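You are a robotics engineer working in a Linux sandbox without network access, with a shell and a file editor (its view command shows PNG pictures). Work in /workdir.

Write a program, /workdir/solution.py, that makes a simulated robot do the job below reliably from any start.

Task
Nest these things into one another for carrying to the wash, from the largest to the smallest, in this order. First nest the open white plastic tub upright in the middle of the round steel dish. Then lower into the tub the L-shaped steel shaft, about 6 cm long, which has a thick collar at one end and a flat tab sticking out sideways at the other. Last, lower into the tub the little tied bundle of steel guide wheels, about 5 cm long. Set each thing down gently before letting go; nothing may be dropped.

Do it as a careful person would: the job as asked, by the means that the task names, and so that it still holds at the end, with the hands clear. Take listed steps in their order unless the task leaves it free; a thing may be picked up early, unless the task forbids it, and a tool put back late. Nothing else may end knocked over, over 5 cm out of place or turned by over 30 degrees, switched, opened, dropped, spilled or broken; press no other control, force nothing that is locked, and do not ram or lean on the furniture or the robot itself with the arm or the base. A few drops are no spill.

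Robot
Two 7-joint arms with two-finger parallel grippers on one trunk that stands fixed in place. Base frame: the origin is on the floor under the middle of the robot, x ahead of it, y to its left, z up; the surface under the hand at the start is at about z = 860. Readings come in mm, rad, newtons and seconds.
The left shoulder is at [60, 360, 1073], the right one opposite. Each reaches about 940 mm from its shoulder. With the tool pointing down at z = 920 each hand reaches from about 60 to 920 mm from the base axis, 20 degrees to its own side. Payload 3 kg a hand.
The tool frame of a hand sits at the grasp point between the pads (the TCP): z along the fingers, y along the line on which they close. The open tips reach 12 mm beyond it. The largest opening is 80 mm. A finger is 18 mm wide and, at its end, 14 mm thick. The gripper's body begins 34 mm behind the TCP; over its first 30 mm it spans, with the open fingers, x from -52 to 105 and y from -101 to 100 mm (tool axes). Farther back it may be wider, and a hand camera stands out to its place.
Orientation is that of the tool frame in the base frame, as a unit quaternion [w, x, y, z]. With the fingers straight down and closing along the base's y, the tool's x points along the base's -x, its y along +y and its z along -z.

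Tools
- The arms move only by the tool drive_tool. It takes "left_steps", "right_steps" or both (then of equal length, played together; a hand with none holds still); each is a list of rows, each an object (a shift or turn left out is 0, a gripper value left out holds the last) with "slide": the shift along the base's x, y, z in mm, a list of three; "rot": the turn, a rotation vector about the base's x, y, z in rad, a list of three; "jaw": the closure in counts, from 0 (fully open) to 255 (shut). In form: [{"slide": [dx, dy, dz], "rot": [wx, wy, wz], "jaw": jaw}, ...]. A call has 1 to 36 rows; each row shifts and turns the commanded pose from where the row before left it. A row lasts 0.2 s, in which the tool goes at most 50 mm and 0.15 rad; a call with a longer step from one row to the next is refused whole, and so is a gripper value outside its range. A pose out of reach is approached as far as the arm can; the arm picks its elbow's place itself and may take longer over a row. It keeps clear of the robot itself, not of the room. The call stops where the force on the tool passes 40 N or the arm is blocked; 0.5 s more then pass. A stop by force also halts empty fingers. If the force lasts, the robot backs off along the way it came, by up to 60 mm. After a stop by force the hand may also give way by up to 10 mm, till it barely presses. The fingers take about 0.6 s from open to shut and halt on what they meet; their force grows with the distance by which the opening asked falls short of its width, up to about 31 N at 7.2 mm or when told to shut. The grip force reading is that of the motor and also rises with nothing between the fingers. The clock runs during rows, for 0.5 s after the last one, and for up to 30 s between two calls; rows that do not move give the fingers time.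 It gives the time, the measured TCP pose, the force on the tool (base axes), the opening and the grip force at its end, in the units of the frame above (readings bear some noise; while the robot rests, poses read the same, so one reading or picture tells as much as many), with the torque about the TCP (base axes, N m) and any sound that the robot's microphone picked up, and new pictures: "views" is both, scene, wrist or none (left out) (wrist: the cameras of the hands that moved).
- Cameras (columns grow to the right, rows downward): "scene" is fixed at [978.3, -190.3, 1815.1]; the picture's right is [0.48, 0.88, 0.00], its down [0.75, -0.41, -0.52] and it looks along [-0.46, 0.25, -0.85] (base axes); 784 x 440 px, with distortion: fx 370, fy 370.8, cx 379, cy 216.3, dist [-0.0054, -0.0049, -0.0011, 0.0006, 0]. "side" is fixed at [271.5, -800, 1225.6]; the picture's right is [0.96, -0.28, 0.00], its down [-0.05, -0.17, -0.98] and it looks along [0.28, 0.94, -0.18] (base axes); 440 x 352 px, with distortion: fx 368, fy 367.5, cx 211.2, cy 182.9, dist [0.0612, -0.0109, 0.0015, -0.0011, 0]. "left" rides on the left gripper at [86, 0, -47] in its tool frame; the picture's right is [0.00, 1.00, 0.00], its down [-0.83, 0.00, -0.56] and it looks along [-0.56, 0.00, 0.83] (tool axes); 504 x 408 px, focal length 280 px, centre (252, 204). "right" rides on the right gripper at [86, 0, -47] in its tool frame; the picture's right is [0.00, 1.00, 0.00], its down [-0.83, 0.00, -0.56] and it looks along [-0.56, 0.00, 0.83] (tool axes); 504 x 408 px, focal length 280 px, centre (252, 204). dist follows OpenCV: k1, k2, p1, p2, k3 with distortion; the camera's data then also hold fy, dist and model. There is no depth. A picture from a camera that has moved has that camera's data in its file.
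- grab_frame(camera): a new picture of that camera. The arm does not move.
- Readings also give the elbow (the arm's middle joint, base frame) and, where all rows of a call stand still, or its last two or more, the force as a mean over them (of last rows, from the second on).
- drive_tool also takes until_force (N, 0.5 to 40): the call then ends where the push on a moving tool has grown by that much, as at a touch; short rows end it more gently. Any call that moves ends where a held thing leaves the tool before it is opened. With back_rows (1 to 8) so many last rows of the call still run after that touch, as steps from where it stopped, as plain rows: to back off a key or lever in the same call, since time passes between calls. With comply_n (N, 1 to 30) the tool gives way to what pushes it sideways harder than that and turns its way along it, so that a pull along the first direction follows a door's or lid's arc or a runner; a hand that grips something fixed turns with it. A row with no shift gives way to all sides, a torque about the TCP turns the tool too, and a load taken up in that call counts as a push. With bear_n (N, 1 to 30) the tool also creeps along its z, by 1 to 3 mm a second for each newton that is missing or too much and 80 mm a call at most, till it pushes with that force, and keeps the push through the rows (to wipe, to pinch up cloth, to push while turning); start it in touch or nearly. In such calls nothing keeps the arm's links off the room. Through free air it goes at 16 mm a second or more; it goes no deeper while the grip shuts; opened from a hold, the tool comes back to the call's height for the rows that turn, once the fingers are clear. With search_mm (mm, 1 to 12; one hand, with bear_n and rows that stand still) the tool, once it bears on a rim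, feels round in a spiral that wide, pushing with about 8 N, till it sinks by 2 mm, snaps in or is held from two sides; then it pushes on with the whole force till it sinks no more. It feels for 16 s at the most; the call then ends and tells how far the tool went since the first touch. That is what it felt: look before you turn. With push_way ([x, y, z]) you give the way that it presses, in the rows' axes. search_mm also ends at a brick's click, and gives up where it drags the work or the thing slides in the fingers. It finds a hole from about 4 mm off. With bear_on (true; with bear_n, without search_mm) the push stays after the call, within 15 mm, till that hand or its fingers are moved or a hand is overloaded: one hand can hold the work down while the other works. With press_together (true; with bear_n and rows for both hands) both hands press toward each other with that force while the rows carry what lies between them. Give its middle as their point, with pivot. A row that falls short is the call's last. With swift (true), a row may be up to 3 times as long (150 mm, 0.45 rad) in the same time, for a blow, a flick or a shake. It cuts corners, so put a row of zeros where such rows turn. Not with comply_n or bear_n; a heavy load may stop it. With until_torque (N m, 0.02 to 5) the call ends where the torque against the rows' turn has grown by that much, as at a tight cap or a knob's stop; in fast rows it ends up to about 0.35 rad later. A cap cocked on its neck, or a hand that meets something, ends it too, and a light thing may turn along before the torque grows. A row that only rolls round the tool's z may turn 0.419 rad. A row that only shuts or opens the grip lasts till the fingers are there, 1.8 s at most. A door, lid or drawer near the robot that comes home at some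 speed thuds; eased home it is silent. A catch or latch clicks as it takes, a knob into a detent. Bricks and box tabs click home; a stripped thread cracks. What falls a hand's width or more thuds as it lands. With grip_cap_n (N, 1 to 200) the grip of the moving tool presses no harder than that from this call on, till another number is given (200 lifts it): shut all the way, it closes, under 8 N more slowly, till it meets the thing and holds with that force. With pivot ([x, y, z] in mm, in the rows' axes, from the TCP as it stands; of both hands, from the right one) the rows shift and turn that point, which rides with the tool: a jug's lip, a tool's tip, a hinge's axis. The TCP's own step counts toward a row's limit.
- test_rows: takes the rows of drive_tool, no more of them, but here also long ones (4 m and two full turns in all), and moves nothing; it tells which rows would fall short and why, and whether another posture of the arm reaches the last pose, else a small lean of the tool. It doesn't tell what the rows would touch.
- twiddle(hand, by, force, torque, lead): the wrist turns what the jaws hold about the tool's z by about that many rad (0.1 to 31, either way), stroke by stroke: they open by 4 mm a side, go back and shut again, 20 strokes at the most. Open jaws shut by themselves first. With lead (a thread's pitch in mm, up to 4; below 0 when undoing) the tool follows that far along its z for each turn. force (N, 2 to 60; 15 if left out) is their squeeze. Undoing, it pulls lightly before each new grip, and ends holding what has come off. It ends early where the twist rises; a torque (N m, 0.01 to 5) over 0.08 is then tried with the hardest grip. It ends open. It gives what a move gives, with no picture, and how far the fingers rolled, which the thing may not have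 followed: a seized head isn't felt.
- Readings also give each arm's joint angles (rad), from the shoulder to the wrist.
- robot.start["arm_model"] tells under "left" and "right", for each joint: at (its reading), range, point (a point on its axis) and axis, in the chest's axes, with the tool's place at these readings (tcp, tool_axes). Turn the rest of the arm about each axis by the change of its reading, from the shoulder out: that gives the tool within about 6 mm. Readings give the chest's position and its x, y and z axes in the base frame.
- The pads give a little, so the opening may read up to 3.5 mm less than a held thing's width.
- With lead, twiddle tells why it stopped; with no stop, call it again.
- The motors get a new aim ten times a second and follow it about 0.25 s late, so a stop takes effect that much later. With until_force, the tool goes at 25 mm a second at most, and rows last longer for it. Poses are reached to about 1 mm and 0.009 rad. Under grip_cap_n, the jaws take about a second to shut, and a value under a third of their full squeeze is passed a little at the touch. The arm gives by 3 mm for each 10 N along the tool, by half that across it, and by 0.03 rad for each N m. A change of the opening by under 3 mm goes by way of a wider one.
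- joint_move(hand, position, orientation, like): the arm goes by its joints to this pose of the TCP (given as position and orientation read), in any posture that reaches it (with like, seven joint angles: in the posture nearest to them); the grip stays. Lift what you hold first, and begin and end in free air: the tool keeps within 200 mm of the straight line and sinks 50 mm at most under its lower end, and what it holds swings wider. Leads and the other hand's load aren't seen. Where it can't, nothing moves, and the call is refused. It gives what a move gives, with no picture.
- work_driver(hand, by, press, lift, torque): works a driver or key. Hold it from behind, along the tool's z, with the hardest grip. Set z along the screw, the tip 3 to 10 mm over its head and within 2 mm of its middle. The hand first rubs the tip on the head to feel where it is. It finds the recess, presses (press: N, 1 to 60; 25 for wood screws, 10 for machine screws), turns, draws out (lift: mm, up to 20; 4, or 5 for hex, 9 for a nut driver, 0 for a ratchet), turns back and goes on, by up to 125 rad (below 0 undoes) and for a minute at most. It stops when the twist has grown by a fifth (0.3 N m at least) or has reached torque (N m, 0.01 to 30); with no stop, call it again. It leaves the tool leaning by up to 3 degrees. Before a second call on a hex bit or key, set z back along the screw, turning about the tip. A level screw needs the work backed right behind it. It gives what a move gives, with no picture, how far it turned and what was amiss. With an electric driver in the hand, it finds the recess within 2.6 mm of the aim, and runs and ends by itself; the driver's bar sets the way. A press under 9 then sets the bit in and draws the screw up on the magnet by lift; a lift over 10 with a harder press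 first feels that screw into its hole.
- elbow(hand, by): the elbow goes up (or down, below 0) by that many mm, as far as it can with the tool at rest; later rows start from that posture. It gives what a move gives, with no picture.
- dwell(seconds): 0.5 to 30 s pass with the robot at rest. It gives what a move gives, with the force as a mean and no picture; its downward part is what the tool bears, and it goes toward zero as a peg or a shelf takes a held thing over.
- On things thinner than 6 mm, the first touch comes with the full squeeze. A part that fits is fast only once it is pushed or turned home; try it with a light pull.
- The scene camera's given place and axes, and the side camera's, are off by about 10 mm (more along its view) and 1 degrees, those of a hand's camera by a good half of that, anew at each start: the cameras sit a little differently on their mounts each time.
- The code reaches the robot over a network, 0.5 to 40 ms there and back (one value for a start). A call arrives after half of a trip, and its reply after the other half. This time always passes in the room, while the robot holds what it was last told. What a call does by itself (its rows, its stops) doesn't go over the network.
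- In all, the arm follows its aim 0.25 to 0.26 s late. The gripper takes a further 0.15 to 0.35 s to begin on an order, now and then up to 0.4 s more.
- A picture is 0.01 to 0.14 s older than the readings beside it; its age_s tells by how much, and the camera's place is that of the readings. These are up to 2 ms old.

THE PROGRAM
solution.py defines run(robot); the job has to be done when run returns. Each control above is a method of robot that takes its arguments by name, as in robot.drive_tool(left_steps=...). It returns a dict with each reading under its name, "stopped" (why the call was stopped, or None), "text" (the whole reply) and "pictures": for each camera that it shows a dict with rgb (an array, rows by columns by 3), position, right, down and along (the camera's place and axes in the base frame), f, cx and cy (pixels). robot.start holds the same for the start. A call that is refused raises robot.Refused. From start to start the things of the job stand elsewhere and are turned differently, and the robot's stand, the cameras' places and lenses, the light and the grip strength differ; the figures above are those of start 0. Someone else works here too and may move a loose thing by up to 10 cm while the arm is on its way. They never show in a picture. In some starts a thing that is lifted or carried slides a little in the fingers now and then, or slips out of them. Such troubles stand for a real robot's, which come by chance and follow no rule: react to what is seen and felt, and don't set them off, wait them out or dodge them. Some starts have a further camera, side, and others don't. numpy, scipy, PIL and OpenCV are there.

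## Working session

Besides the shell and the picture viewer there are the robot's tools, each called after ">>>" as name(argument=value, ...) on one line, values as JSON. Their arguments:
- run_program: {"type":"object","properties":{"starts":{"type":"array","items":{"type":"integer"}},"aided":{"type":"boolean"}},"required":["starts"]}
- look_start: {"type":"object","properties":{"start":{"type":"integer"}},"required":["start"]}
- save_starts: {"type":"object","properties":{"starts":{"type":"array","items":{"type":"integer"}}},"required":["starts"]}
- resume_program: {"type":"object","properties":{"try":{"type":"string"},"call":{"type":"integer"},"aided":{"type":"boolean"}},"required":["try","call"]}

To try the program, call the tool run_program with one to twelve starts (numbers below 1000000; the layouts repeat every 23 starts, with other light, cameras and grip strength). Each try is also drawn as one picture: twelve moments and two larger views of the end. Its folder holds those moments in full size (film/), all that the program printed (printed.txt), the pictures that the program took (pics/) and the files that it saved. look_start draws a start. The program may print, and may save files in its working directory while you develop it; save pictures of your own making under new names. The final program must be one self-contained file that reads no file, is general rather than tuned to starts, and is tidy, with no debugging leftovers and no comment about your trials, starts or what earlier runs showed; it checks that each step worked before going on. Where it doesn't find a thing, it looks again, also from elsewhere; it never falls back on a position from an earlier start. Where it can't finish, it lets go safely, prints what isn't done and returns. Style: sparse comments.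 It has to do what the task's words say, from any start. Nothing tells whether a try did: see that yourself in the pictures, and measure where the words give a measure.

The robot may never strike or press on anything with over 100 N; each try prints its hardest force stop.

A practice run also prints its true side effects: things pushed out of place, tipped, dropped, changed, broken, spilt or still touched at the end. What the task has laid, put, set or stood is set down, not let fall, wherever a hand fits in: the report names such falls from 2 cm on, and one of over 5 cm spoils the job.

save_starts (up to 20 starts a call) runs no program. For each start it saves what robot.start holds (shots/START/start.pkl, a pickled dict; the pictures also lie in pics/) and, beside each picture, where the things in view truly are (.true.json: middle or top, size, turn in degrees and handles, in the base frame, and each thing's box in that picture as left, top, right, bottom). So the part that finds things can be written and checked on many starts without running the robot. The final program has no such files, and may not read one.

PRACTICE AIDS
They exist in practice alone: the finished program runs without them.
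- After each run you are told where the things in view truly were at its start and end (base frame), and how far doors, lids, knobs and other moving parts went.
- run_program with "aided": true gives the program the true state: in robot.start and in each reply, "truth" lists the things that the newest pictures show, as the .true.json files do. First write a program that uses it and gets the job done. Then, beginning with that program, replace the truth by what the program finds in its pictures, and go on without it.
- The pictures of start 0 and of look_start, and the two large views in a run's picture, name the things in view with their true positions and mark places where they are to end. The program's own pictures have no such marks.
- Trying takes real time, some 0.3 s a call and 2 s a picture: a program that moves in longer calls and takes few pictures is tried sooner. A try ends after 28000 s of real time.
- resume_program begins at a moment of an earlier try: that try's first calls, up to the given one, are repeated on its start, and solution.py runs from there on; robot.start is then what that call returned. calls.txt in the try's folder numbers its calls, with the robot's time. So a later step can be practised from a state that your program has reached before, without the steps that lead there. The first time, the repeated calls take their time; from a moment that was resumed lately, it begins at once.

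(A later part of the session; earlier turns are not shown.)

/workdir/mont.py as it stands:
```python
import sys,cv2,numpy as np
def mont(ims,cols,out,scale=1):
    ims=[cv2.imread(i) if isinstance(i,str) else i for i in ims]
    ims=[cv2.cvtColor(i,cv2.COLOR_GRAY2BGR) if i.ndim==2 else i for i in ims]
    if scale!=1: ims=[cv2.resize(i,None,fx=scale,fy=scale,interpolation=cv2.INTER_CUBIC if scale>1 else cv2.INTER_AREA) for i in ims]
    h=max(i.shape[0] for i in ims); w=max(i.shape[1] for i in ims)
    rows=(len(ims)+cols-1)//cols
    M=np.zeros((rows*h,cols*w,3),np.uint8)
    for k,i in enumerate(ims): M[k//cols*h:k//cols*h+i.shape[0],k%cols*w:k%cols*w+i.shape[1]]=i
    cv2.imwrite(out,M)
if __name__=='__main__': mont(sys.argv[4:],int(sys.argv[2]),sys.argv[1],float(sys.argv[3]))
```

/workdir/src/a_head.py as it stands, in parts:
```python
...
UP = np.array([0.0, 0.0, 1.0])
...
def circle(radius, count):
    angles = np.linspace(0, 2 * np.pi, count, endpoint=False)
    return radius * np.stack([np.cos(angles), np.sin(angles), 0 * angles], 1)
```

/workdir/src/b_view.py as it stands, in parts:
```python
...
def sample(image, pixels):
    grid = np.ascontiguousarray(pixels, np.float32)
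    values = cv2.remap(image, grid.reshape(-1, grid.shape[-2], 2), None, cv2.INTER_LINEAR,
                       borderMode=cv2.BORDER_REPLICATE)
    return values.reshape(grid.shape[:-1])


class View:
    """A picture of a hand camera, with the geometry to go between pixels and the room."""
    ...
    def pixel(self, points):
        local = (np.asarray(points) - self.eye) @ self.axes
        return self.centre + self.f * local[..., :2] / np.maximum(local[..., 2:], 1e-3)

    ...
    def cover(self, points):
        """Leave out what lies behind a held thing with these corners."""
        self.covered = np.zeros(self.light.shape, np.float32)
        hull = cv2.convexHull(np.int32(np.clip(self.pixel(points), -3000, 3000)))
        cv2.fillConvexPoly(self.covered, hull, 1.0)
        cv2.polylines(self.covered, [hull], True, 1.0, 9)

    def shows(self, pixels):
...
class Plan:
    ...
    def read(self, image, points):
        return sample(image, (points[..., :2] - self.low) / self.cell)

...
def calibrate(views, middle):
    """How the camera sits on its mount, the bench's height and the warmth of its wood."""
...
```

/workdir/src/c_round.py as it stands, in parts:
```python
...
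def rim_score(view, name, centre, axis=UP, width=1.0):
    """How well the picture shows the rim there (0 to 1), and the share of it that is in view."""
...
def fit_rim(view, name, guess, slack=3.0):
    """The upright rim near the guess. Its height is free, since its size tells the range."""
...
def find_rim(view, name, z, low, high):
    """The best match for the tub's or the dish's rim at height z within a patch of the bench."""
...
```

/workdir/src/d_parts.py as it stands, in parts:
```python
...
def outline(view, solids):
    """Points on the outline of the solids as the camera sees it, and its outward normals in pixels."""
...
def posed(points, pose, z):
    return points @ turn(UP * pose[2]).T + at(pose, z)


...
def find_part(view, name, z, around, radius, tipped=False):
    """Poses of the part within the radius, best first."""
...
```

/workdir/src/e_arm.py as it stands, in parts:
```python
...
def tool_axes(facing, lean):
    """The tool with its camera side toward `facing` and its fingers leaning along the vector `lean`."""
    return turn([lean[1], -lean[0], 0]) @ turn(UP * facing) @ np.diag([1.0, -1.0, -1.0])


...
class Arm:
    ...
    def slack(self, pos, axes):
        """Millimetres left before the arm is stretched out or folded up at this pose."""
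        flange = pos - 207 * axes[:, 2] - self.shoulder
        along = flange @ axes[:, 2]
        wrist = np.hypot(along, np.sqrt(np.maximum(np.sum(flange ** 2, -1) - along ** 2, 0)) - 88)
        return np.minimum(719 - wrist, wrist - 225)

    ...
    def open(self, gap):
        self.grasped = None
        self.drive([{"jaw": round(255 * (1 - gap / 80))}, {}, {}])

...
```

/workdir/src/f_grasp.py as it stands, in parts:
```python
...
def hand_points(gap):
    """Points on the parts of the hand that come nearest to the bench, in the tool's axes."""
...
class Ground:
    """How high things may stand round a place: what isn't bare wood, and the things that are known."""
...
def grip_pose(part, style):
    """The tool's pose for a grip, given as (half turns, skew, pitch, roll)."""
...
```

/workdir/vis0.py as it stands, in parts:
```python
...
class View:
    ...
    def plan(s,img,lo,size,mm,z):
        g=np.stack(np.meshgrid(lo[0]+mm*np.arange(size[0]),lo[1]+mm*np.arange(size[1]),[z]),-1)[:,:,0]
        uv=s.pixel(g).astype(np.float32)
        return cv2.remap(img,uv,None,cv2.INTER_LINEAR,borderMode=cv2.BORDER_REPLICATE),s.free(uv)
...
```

View /workdir/v/a.png

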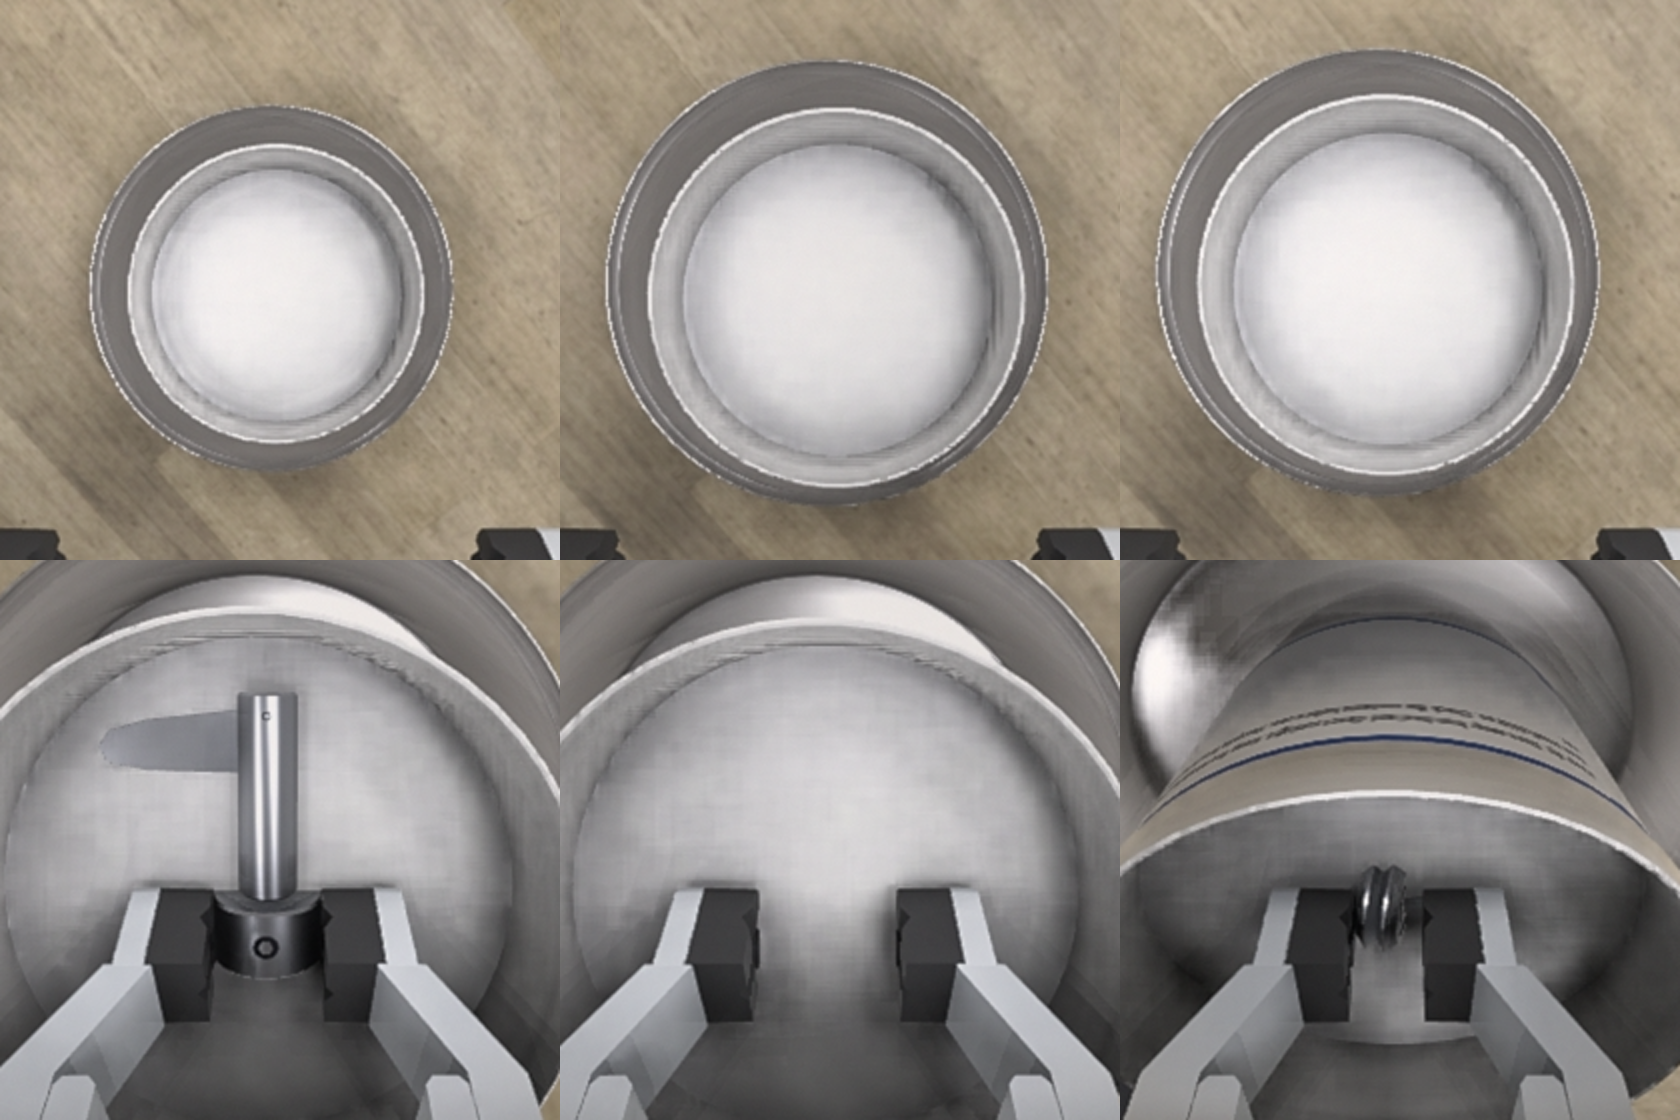

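View /workdir/runs/007_start2/film.png

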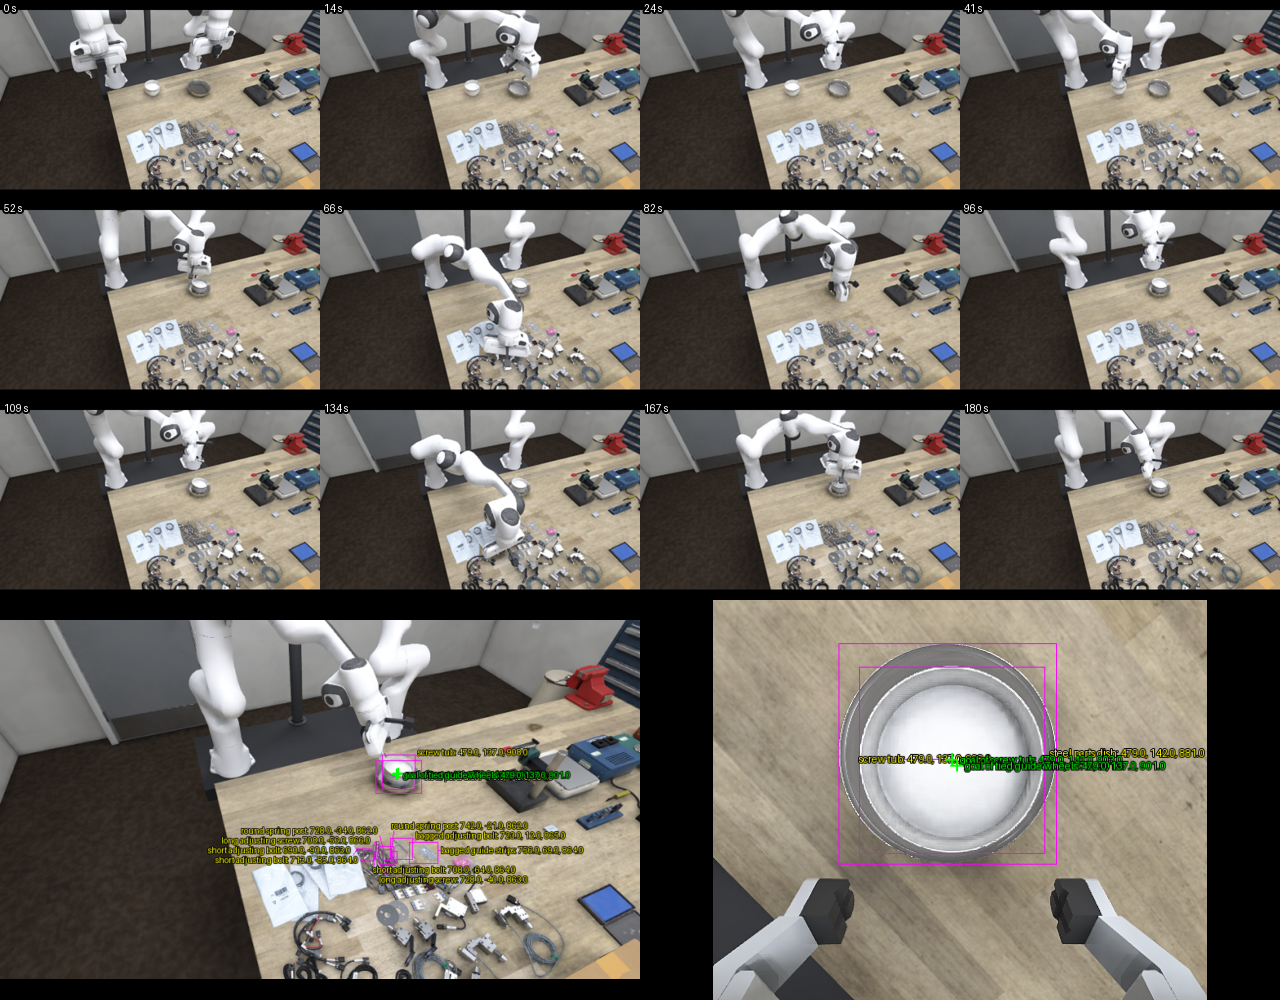

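```bash
cd /workdir; cat > off.py <<'E'
import pickle,time,json,glob,sys
exec(''.join(open(f).read() for f in sorted(glob.glob('src/[a-g]_*.py'))))
from mont import mont
np.set_printoptions(suppress=True,linewidth=200,precision=2,legacy='1.25')
def note(*a): print('#',*a)
import os,functools
def load(run):
    L=pickle.load(open(f'runs/{run}/log.pkl','rb'))
    vs=[View(l['pic'],80,np.zeros(6)) for l in L[:5]]
    if os.path.exists(f'runs/{run}/cal.pkl'): c=pickle.load(open(f'runs/{run}/cal.pkl','rb'))
    else:
        c=calibrate(vs,np.array([560,60.])); pickle.dump(c,open(f'runs/{run}/cal.pkl','wb'))
    arm=Arm(SimpleNamespace(start=pickle.load(open('shots/0/start.pkl','rb'))),'right')
    arm.mount,arm.table,arm.wood=c[:3]
    def view(i):
        l=L[i]; arm.read(dict(l['r'],stopped='x')); return View(l['pic'],l['r']['right_opening'],arm.mount,arm.wood)
    return L,arm,view
def drawfit(im,v,f,col=(0,0,255),S=1):
    p,_=outline(v,[posed(x,f.pose,f.base) for x in f.rest.solids])
    for u in v.pixel(p): cv2.circle(im,tuple(((u+.5)*S).astype(int).tolist()),0 if S<2 else 1,col,-1)
E
cat > t9.py <<'E'
exec(open('off.py').read())
L,arm,view=load('007_start0')
v=view(12); print(arm.table,arm.mount)
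sh=find_part(v,'shaft',arm.table,v.eye,190)[0]; wh=find_part(v,'wheels',arm.table,v.eye,190)[0]
g=Ground(v,sh,[(posed(p,wh.pose,0),p[:,2].max()) for p in wh.rest.solids])
hand=hand_points(35)
for skew in (0,6,12):
  for roll in (0,4):
    for pitch in (20,22,24,26,28,30):
        pos,f,l=grip_pose(sh,(0,skew,pitch,roll)); ax=tool_axes(f,l); P=pos+hand@ax.T
        o=g.plan.read(g.height,P)+sh.base-P[:,2]
        print(skew,roll,pitch,round(float(arm.slack(pos,ax)),1),round(o.max(),1),hand[o.argmax()],P[o.argmax()])
E
python3 t9.py
```

```text
860.6857972376599 [-2.88 -5.41  4.87 -0.01  0.01  0.  ]
0 0 20 -7.9 10.0 [ -9.  -31.5  12. ] [885.22 -45.39 864.69]
0 0 22 -3.2 10.0 [ -9.  -31.5  12. ] [885.46 -45.45 864.69]
0 0 24 1.4 10.0 [ -9.  -31.5  12. ] [885.7  -45.52 864.69]
0 0 26 5.8 10.0 [ -9.  -31.5  12. ] [885.95 -45.59 864.69]
0 0 28 9.9 10.0 [ -9.  -31.5  12. ] [886.2  -45.66 864.69]
0 0 30 13.9 10.0 [ -9.  -31.5  12. ] [886.47 -45.73 864.69]
0 4 20 -0.4 6.2 [ -9.  -31.5  12. ] [884.94 -44.99 868.51]
0 4 22 4.2 6.2 [ -9.  -31.5  12. ] [885.14 -45.04 868.5 ]
0 4 24 8.7 6.2 [ -9.  -31.5  12. ] [885.35 -45.09 868.48]
0 4 26 12.9 6.2 [ -9.  -31.5  12. ] [885.56 -45.14 868.46]
0 4 28 16.9 6.2 [ -9.  -31.5  12. ] [885.79 -45.19 868.44]
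0 4 30 20.7 6.3 [ -9.  -31.5  12. ] [886.02 -45.24 868.42]
6 0 20 -4.2 10.0 [ -9.  -31.5  12. ] [881.84 -45.4  864.69]
6 0 22 0.8 10.0 [ -9.  -31.5  12. ] [882.08 -45.44 864.69]
6 0 24 5.7 10.0 [ -9.  -31.5  12. ] [882.33 -45.48 864.69]
6 0 26 10.3 10.0 [ -9.  -31.5  12. ] [882.59 -45.52 864.69]
6 0 28 14.7 10.0 [ -9.  -31.5  12. ] [882.85 -45.57 864.69]
6 0 30 18.9 10.0 [ -9.  -31.5  12. ] [883.12 -45.61 864.69]
6 4 20 2.0 6.2 [ -9.  -31.5  12. ] [881.52 -45.03 868.51]
6 4 22 7.0 6.2 [ -9.  -31.5  12. ] [881.72 -45.06 868.5 ]
6 4 24 11.7 6.2 [ -9.  -31.5  12. ] [881.93 -45.08 868.48]
6 4 26 16.2 6.2 [ -9.  -31.5  12. ] [882.16 -45.11 868.46]
6 4 28 20.5 6.2 [ -9.  -31.5  12. ] [882.38 -45.14 868.44]
6 4 30 24.5 6.3 [ -9.  -31.5  12. ] [882.62 -45.17 868.42]
12 0 20 -1.2 10.0 [ -9.  -31.5  12. ] [878.48 -45.76 864.69]
12 0 22 4.1 10.0 [ -9.  -31.5  12. ] [878.72 -45.77 864.69]
12 0 24 9.1 10.0 [ -9.  -31.5  12. ] [878.98 -45.79 864.69]
12 0 26 14.0 10.0 [ -9.  -31.5  12. ] [879.23 -45.81 864.69]
12 0 28 18.6 10.0 [ -9.  -31.5  12. ] [879.5  -45.82 864.69]
12 0 30 22.9 10.0 [ -9.  -31.5  12. ] [879.77 -45.84 864.69]
12 4 20 3.8 6.2 [ -9.  -31.5  12. ] [878.12 -45.43 868.51]
12 4 22 8.9 6.2 [ -9.  -31.5  12. ] [878.33 -45.43 868.5 ]
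12 4 24 13.9 6.2 [ -9.  -31.5  12. ] [878.54 -45.44 868.48]
12 4 26 18.6 6.2 [ -9.  -31.5  12. ] [878.76 -45.44 868.46]
12 4 28 23.1 6.2 [ -9.  -31.5  12. ] [878.99 -45.45 868.44]
12 4 30 27.3 6.3 [ -9.  -31.5  12. ] [879.23 -45.45 868.42]
```

```bash
cd /workdir; cat > t10.py <<'E'
exec(open('off.py').read())
ims=[]
for run,idx in (('007_start0',(9,10,11)),('007_start2',(9,16,26,32))):
    L,arm,view=load(run)
    for i in idx:
        v=view(i); t=L[i]['truth']['tub']; c=np.array(t['centre'])+UP*33.5
        rs=np.arange(40,62,0.25)
        ring=circle(1.0,360)
        P=v.pixel(c+ring[None]*rs[:,None,None])
        im=np.dstack([sample(np.float32(L[i]['pic']['rgb'][:,:,k]),P) for k in (2,1,0)]).astype(np.uint8)
        im[~v.shows(P)]=0
        im[44,::6]=(0,0,255)
        ims.append(cv2.resize(im,None,fx=3,fy=1.5)); print(run,i,t)
mont(ims,1,'v/a.png')
E
python3 t10.py
```

```text
007_start0 9 {'name': 'screw tub', 'centre': [438.0, -106.0, 894.0], 'size': [102.0, 102.0, 67.0], 'yaw': 23.0, 'tilt': 0, 'foot_top_z': [860.0, 927.0]}
007_start0 10 {'name': 'screw tub', 'centre': [349.0, 281.0, 954.0], 'size': [102.0, 102.0, 67.0], 'yaw': 53.0, 'tilt': 0, 'foot_top_z': [920.0, 988.0]}
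007_start0 11 {'name': 'screw tub', 'centre': [348.0, 281.0, 908.0], 'size': [102.0, 102.0, 67.0], 'yaw': 53.0, 'tilt': 0, 'foot_top_z': [874.0, 941.0]}
007_start2 9 {'name': 'screw tub', 'centre': [479.0, 141.0, 955.0], 'size': [102.0, 102.0, 67.0], 'yaw': -91.0, 'tilt': 0, 'foot_top_z': [921.0, 989.0]}
007_start2 16 {'name': 'screw tub', 'centre': [480.0, 139.0, 908.0], 'size': [102.0, 102.0, 67.0], 'yaw': -91.0, 'tilt': 0, 'foot_top_z': [874.0, 941.0]}
007_start2 26 {'name': 'screw tub', 'centre': [479.0, 137.0, 908.0], 'size': [102.0, 102.0, 67.0], 'yaw': -89.0, 'tilt': 0, 'foot_top_z': [874.0, 941.0]}
007_start2 32 {'name': 'screw tub', 'centre': [479.0, 137.0, 908.0], 'size': [102.0, 102.0, 67.0], 'yaw': -89.0, 'tilt': 0, 'foot_top_z': [874.0, 941.0]}
```

View /workdir/v/a.png

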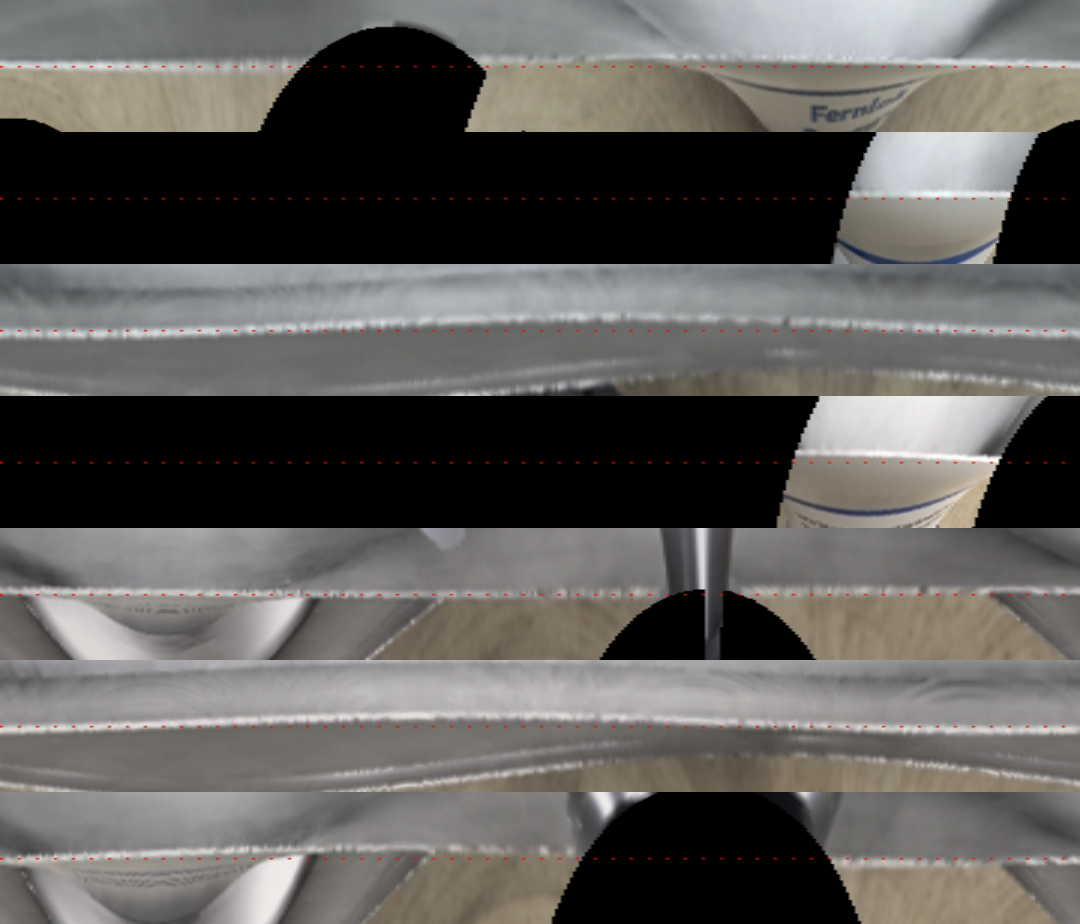

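```bash
cd /workdir; cat > t10.py <<'E'
exec(open('off.py').read())
L,arm,view=load('007_start2')
ims=[]
for i in (16,18,26,32):
    v=view(i); t=L[i]['truth']['tub']; c=np.array(t['centre'])+UP*33.5
    print(i,c,rim_score(v,'tub',c),fit_rim(v,'tub',c))
    print(find_rim(v,'tub',c[2],c-130,c+130)[:2])
    ims.append((v.solid*255).astype(np.uint8))
mont(ims,4,'v/a.png',.7)
E
python3 t10.py
```

```text
16 [480.  139.  941.5] (0.5208045223303008, 0.95) namespace(centre=array([479.99, 139.41, 942.36]), score=0.6721266337803432, seen=0.9333333333333333)
[namespace(centre=array([479.99, 139.41, 942.36]), score=0.6719281, seen=0.9333333333333333, rank=0.33939725), namespace(centre=array([481.53, 140.56, 943.78]), score=0.34048826, seen=0.9333333333333333, rank=0.11762527)]
18 [480.  139.  941.5] (0.6335485357987253, 0.95) namespace(centre=array([480.11, 139.2 , 942.24]), score=0.7093526295253209, seen=0.9333333333333333)
[namespace(centre=array([480.11, 139.2 , 942.24]), score=0.7091202, seen=0.9333333333333333, rank=0.35419053), namespace(centre=array([485.43, 161.85, 938.1 ]), score=0.23885986, seen=1.0, rank=0.10024033)]
26 [479.  137.  941.5] (0.3553714116414388, 1.0) namespace(centre=array([480.17, 136.5 , 941.69]), score=0.9435532887776693, seen=1.0)
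[namespace(centre=array([480.2 , 136.5 , 941.69]), score=0.94354784, seen=1.0, rank=0.81306165), namespace(centre=array([469.85, 142.35, 939.46]), score=0.22965692, seen=1.0, rank=0.13697216)]
32 [479.  137.  941.5] (-0.0349984989371351, 0.775) namespace(centre=array([480.03, 136.2 , 942.3 ]), score=0.664149190043355, seen=0.7583333333333333)
[namespace(centre=array([480.05, 136.21, 942.32]), score=0.66367096, seen=0.7583333333333333, rank=0.24368569), namespace(centre=array([498.02, 163.19, 945.98]), score=0.27414826, seen=1.0, rank=0.115162)]
```

```bash
cd /workdir; cat > t10.py <<'E'
exec(open('off.py').read())
L,arm,view=load('007_start2')
v=view(14); p=find_part(v,'shaft',arm.table,np.array([885,-178]),20)[0]; print(p.pose,p.score)
S=[(posed(x,p.pose,p.base)-arm.pos)@arm.axes for x in p.rest.solids]
ims=[]
for i in (16,18,20):
    v=view(i); t=L[i]['truth']['tub']; c=np.array(t['centre'])+UP*33.5
    v.cover(arm.pos+np.vstack(S)@arm.axes.T)
    print(i,c,rim_score(v,'tub',c),fit_rim(v,'tub',c))
    print(find_rim(v,'tub',c[2],c-130,c+130)[:2])
    ims.append((v.covered*255).astype(np.uint8))
mont(ims,4,'v/a.png',.7)
E
python3 t10.py
```

```text
[ 883.28 -179.92    5.84] 0.5390567183494568
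16 [480.  139.  941.5] (0.542602655838947, 0.8166666666666667) namespace(centre=array([480.  , 139.43, 942.37]), score=0.6745076805654199, seen=0.825)
[namespace(centre=array([480.  , 139.43, 942.37]), score=0.6745077, seen=0.825, rank=0.3100451), namespace(centre=array([494.73, 161.81, 943.67]), score=0.21785094, seen=0.7916666666666666, rank=0.081176974)]
18 [480.  139.  941.5] (0.6472579800352758, 0.8166666666666667) namespace(centre=array([482.2 , 140.67, 943.7 ]), score=0.3144658599236999, seen=0.825)
[namespace(centre=array([482.2 , 140.67, 943.7 ]), score=0.31446585, seen=0.825, rank=0.14216869), namespace(centre=array([485.4 , 161.86, 938.11]), score=0.30552897, seen=0.8, rank=0.13985829)]
20 [480.  139.  941.5] (0.1476474404335022, 0.8) namespace(centre=array([482.6 , 140.19, 943.45]), score=0.32069671154022217, seen=0.8)
[namespace(centre=array([485.62, 160.97, 938.53]), score=0.33109543, seen=0.7833333333333333, rank=0.1505076), namespace(centre=array([482.6 , 140.19, 943.45]), score=0.3206967, seen=0.8, rank=0.13671985)]
```

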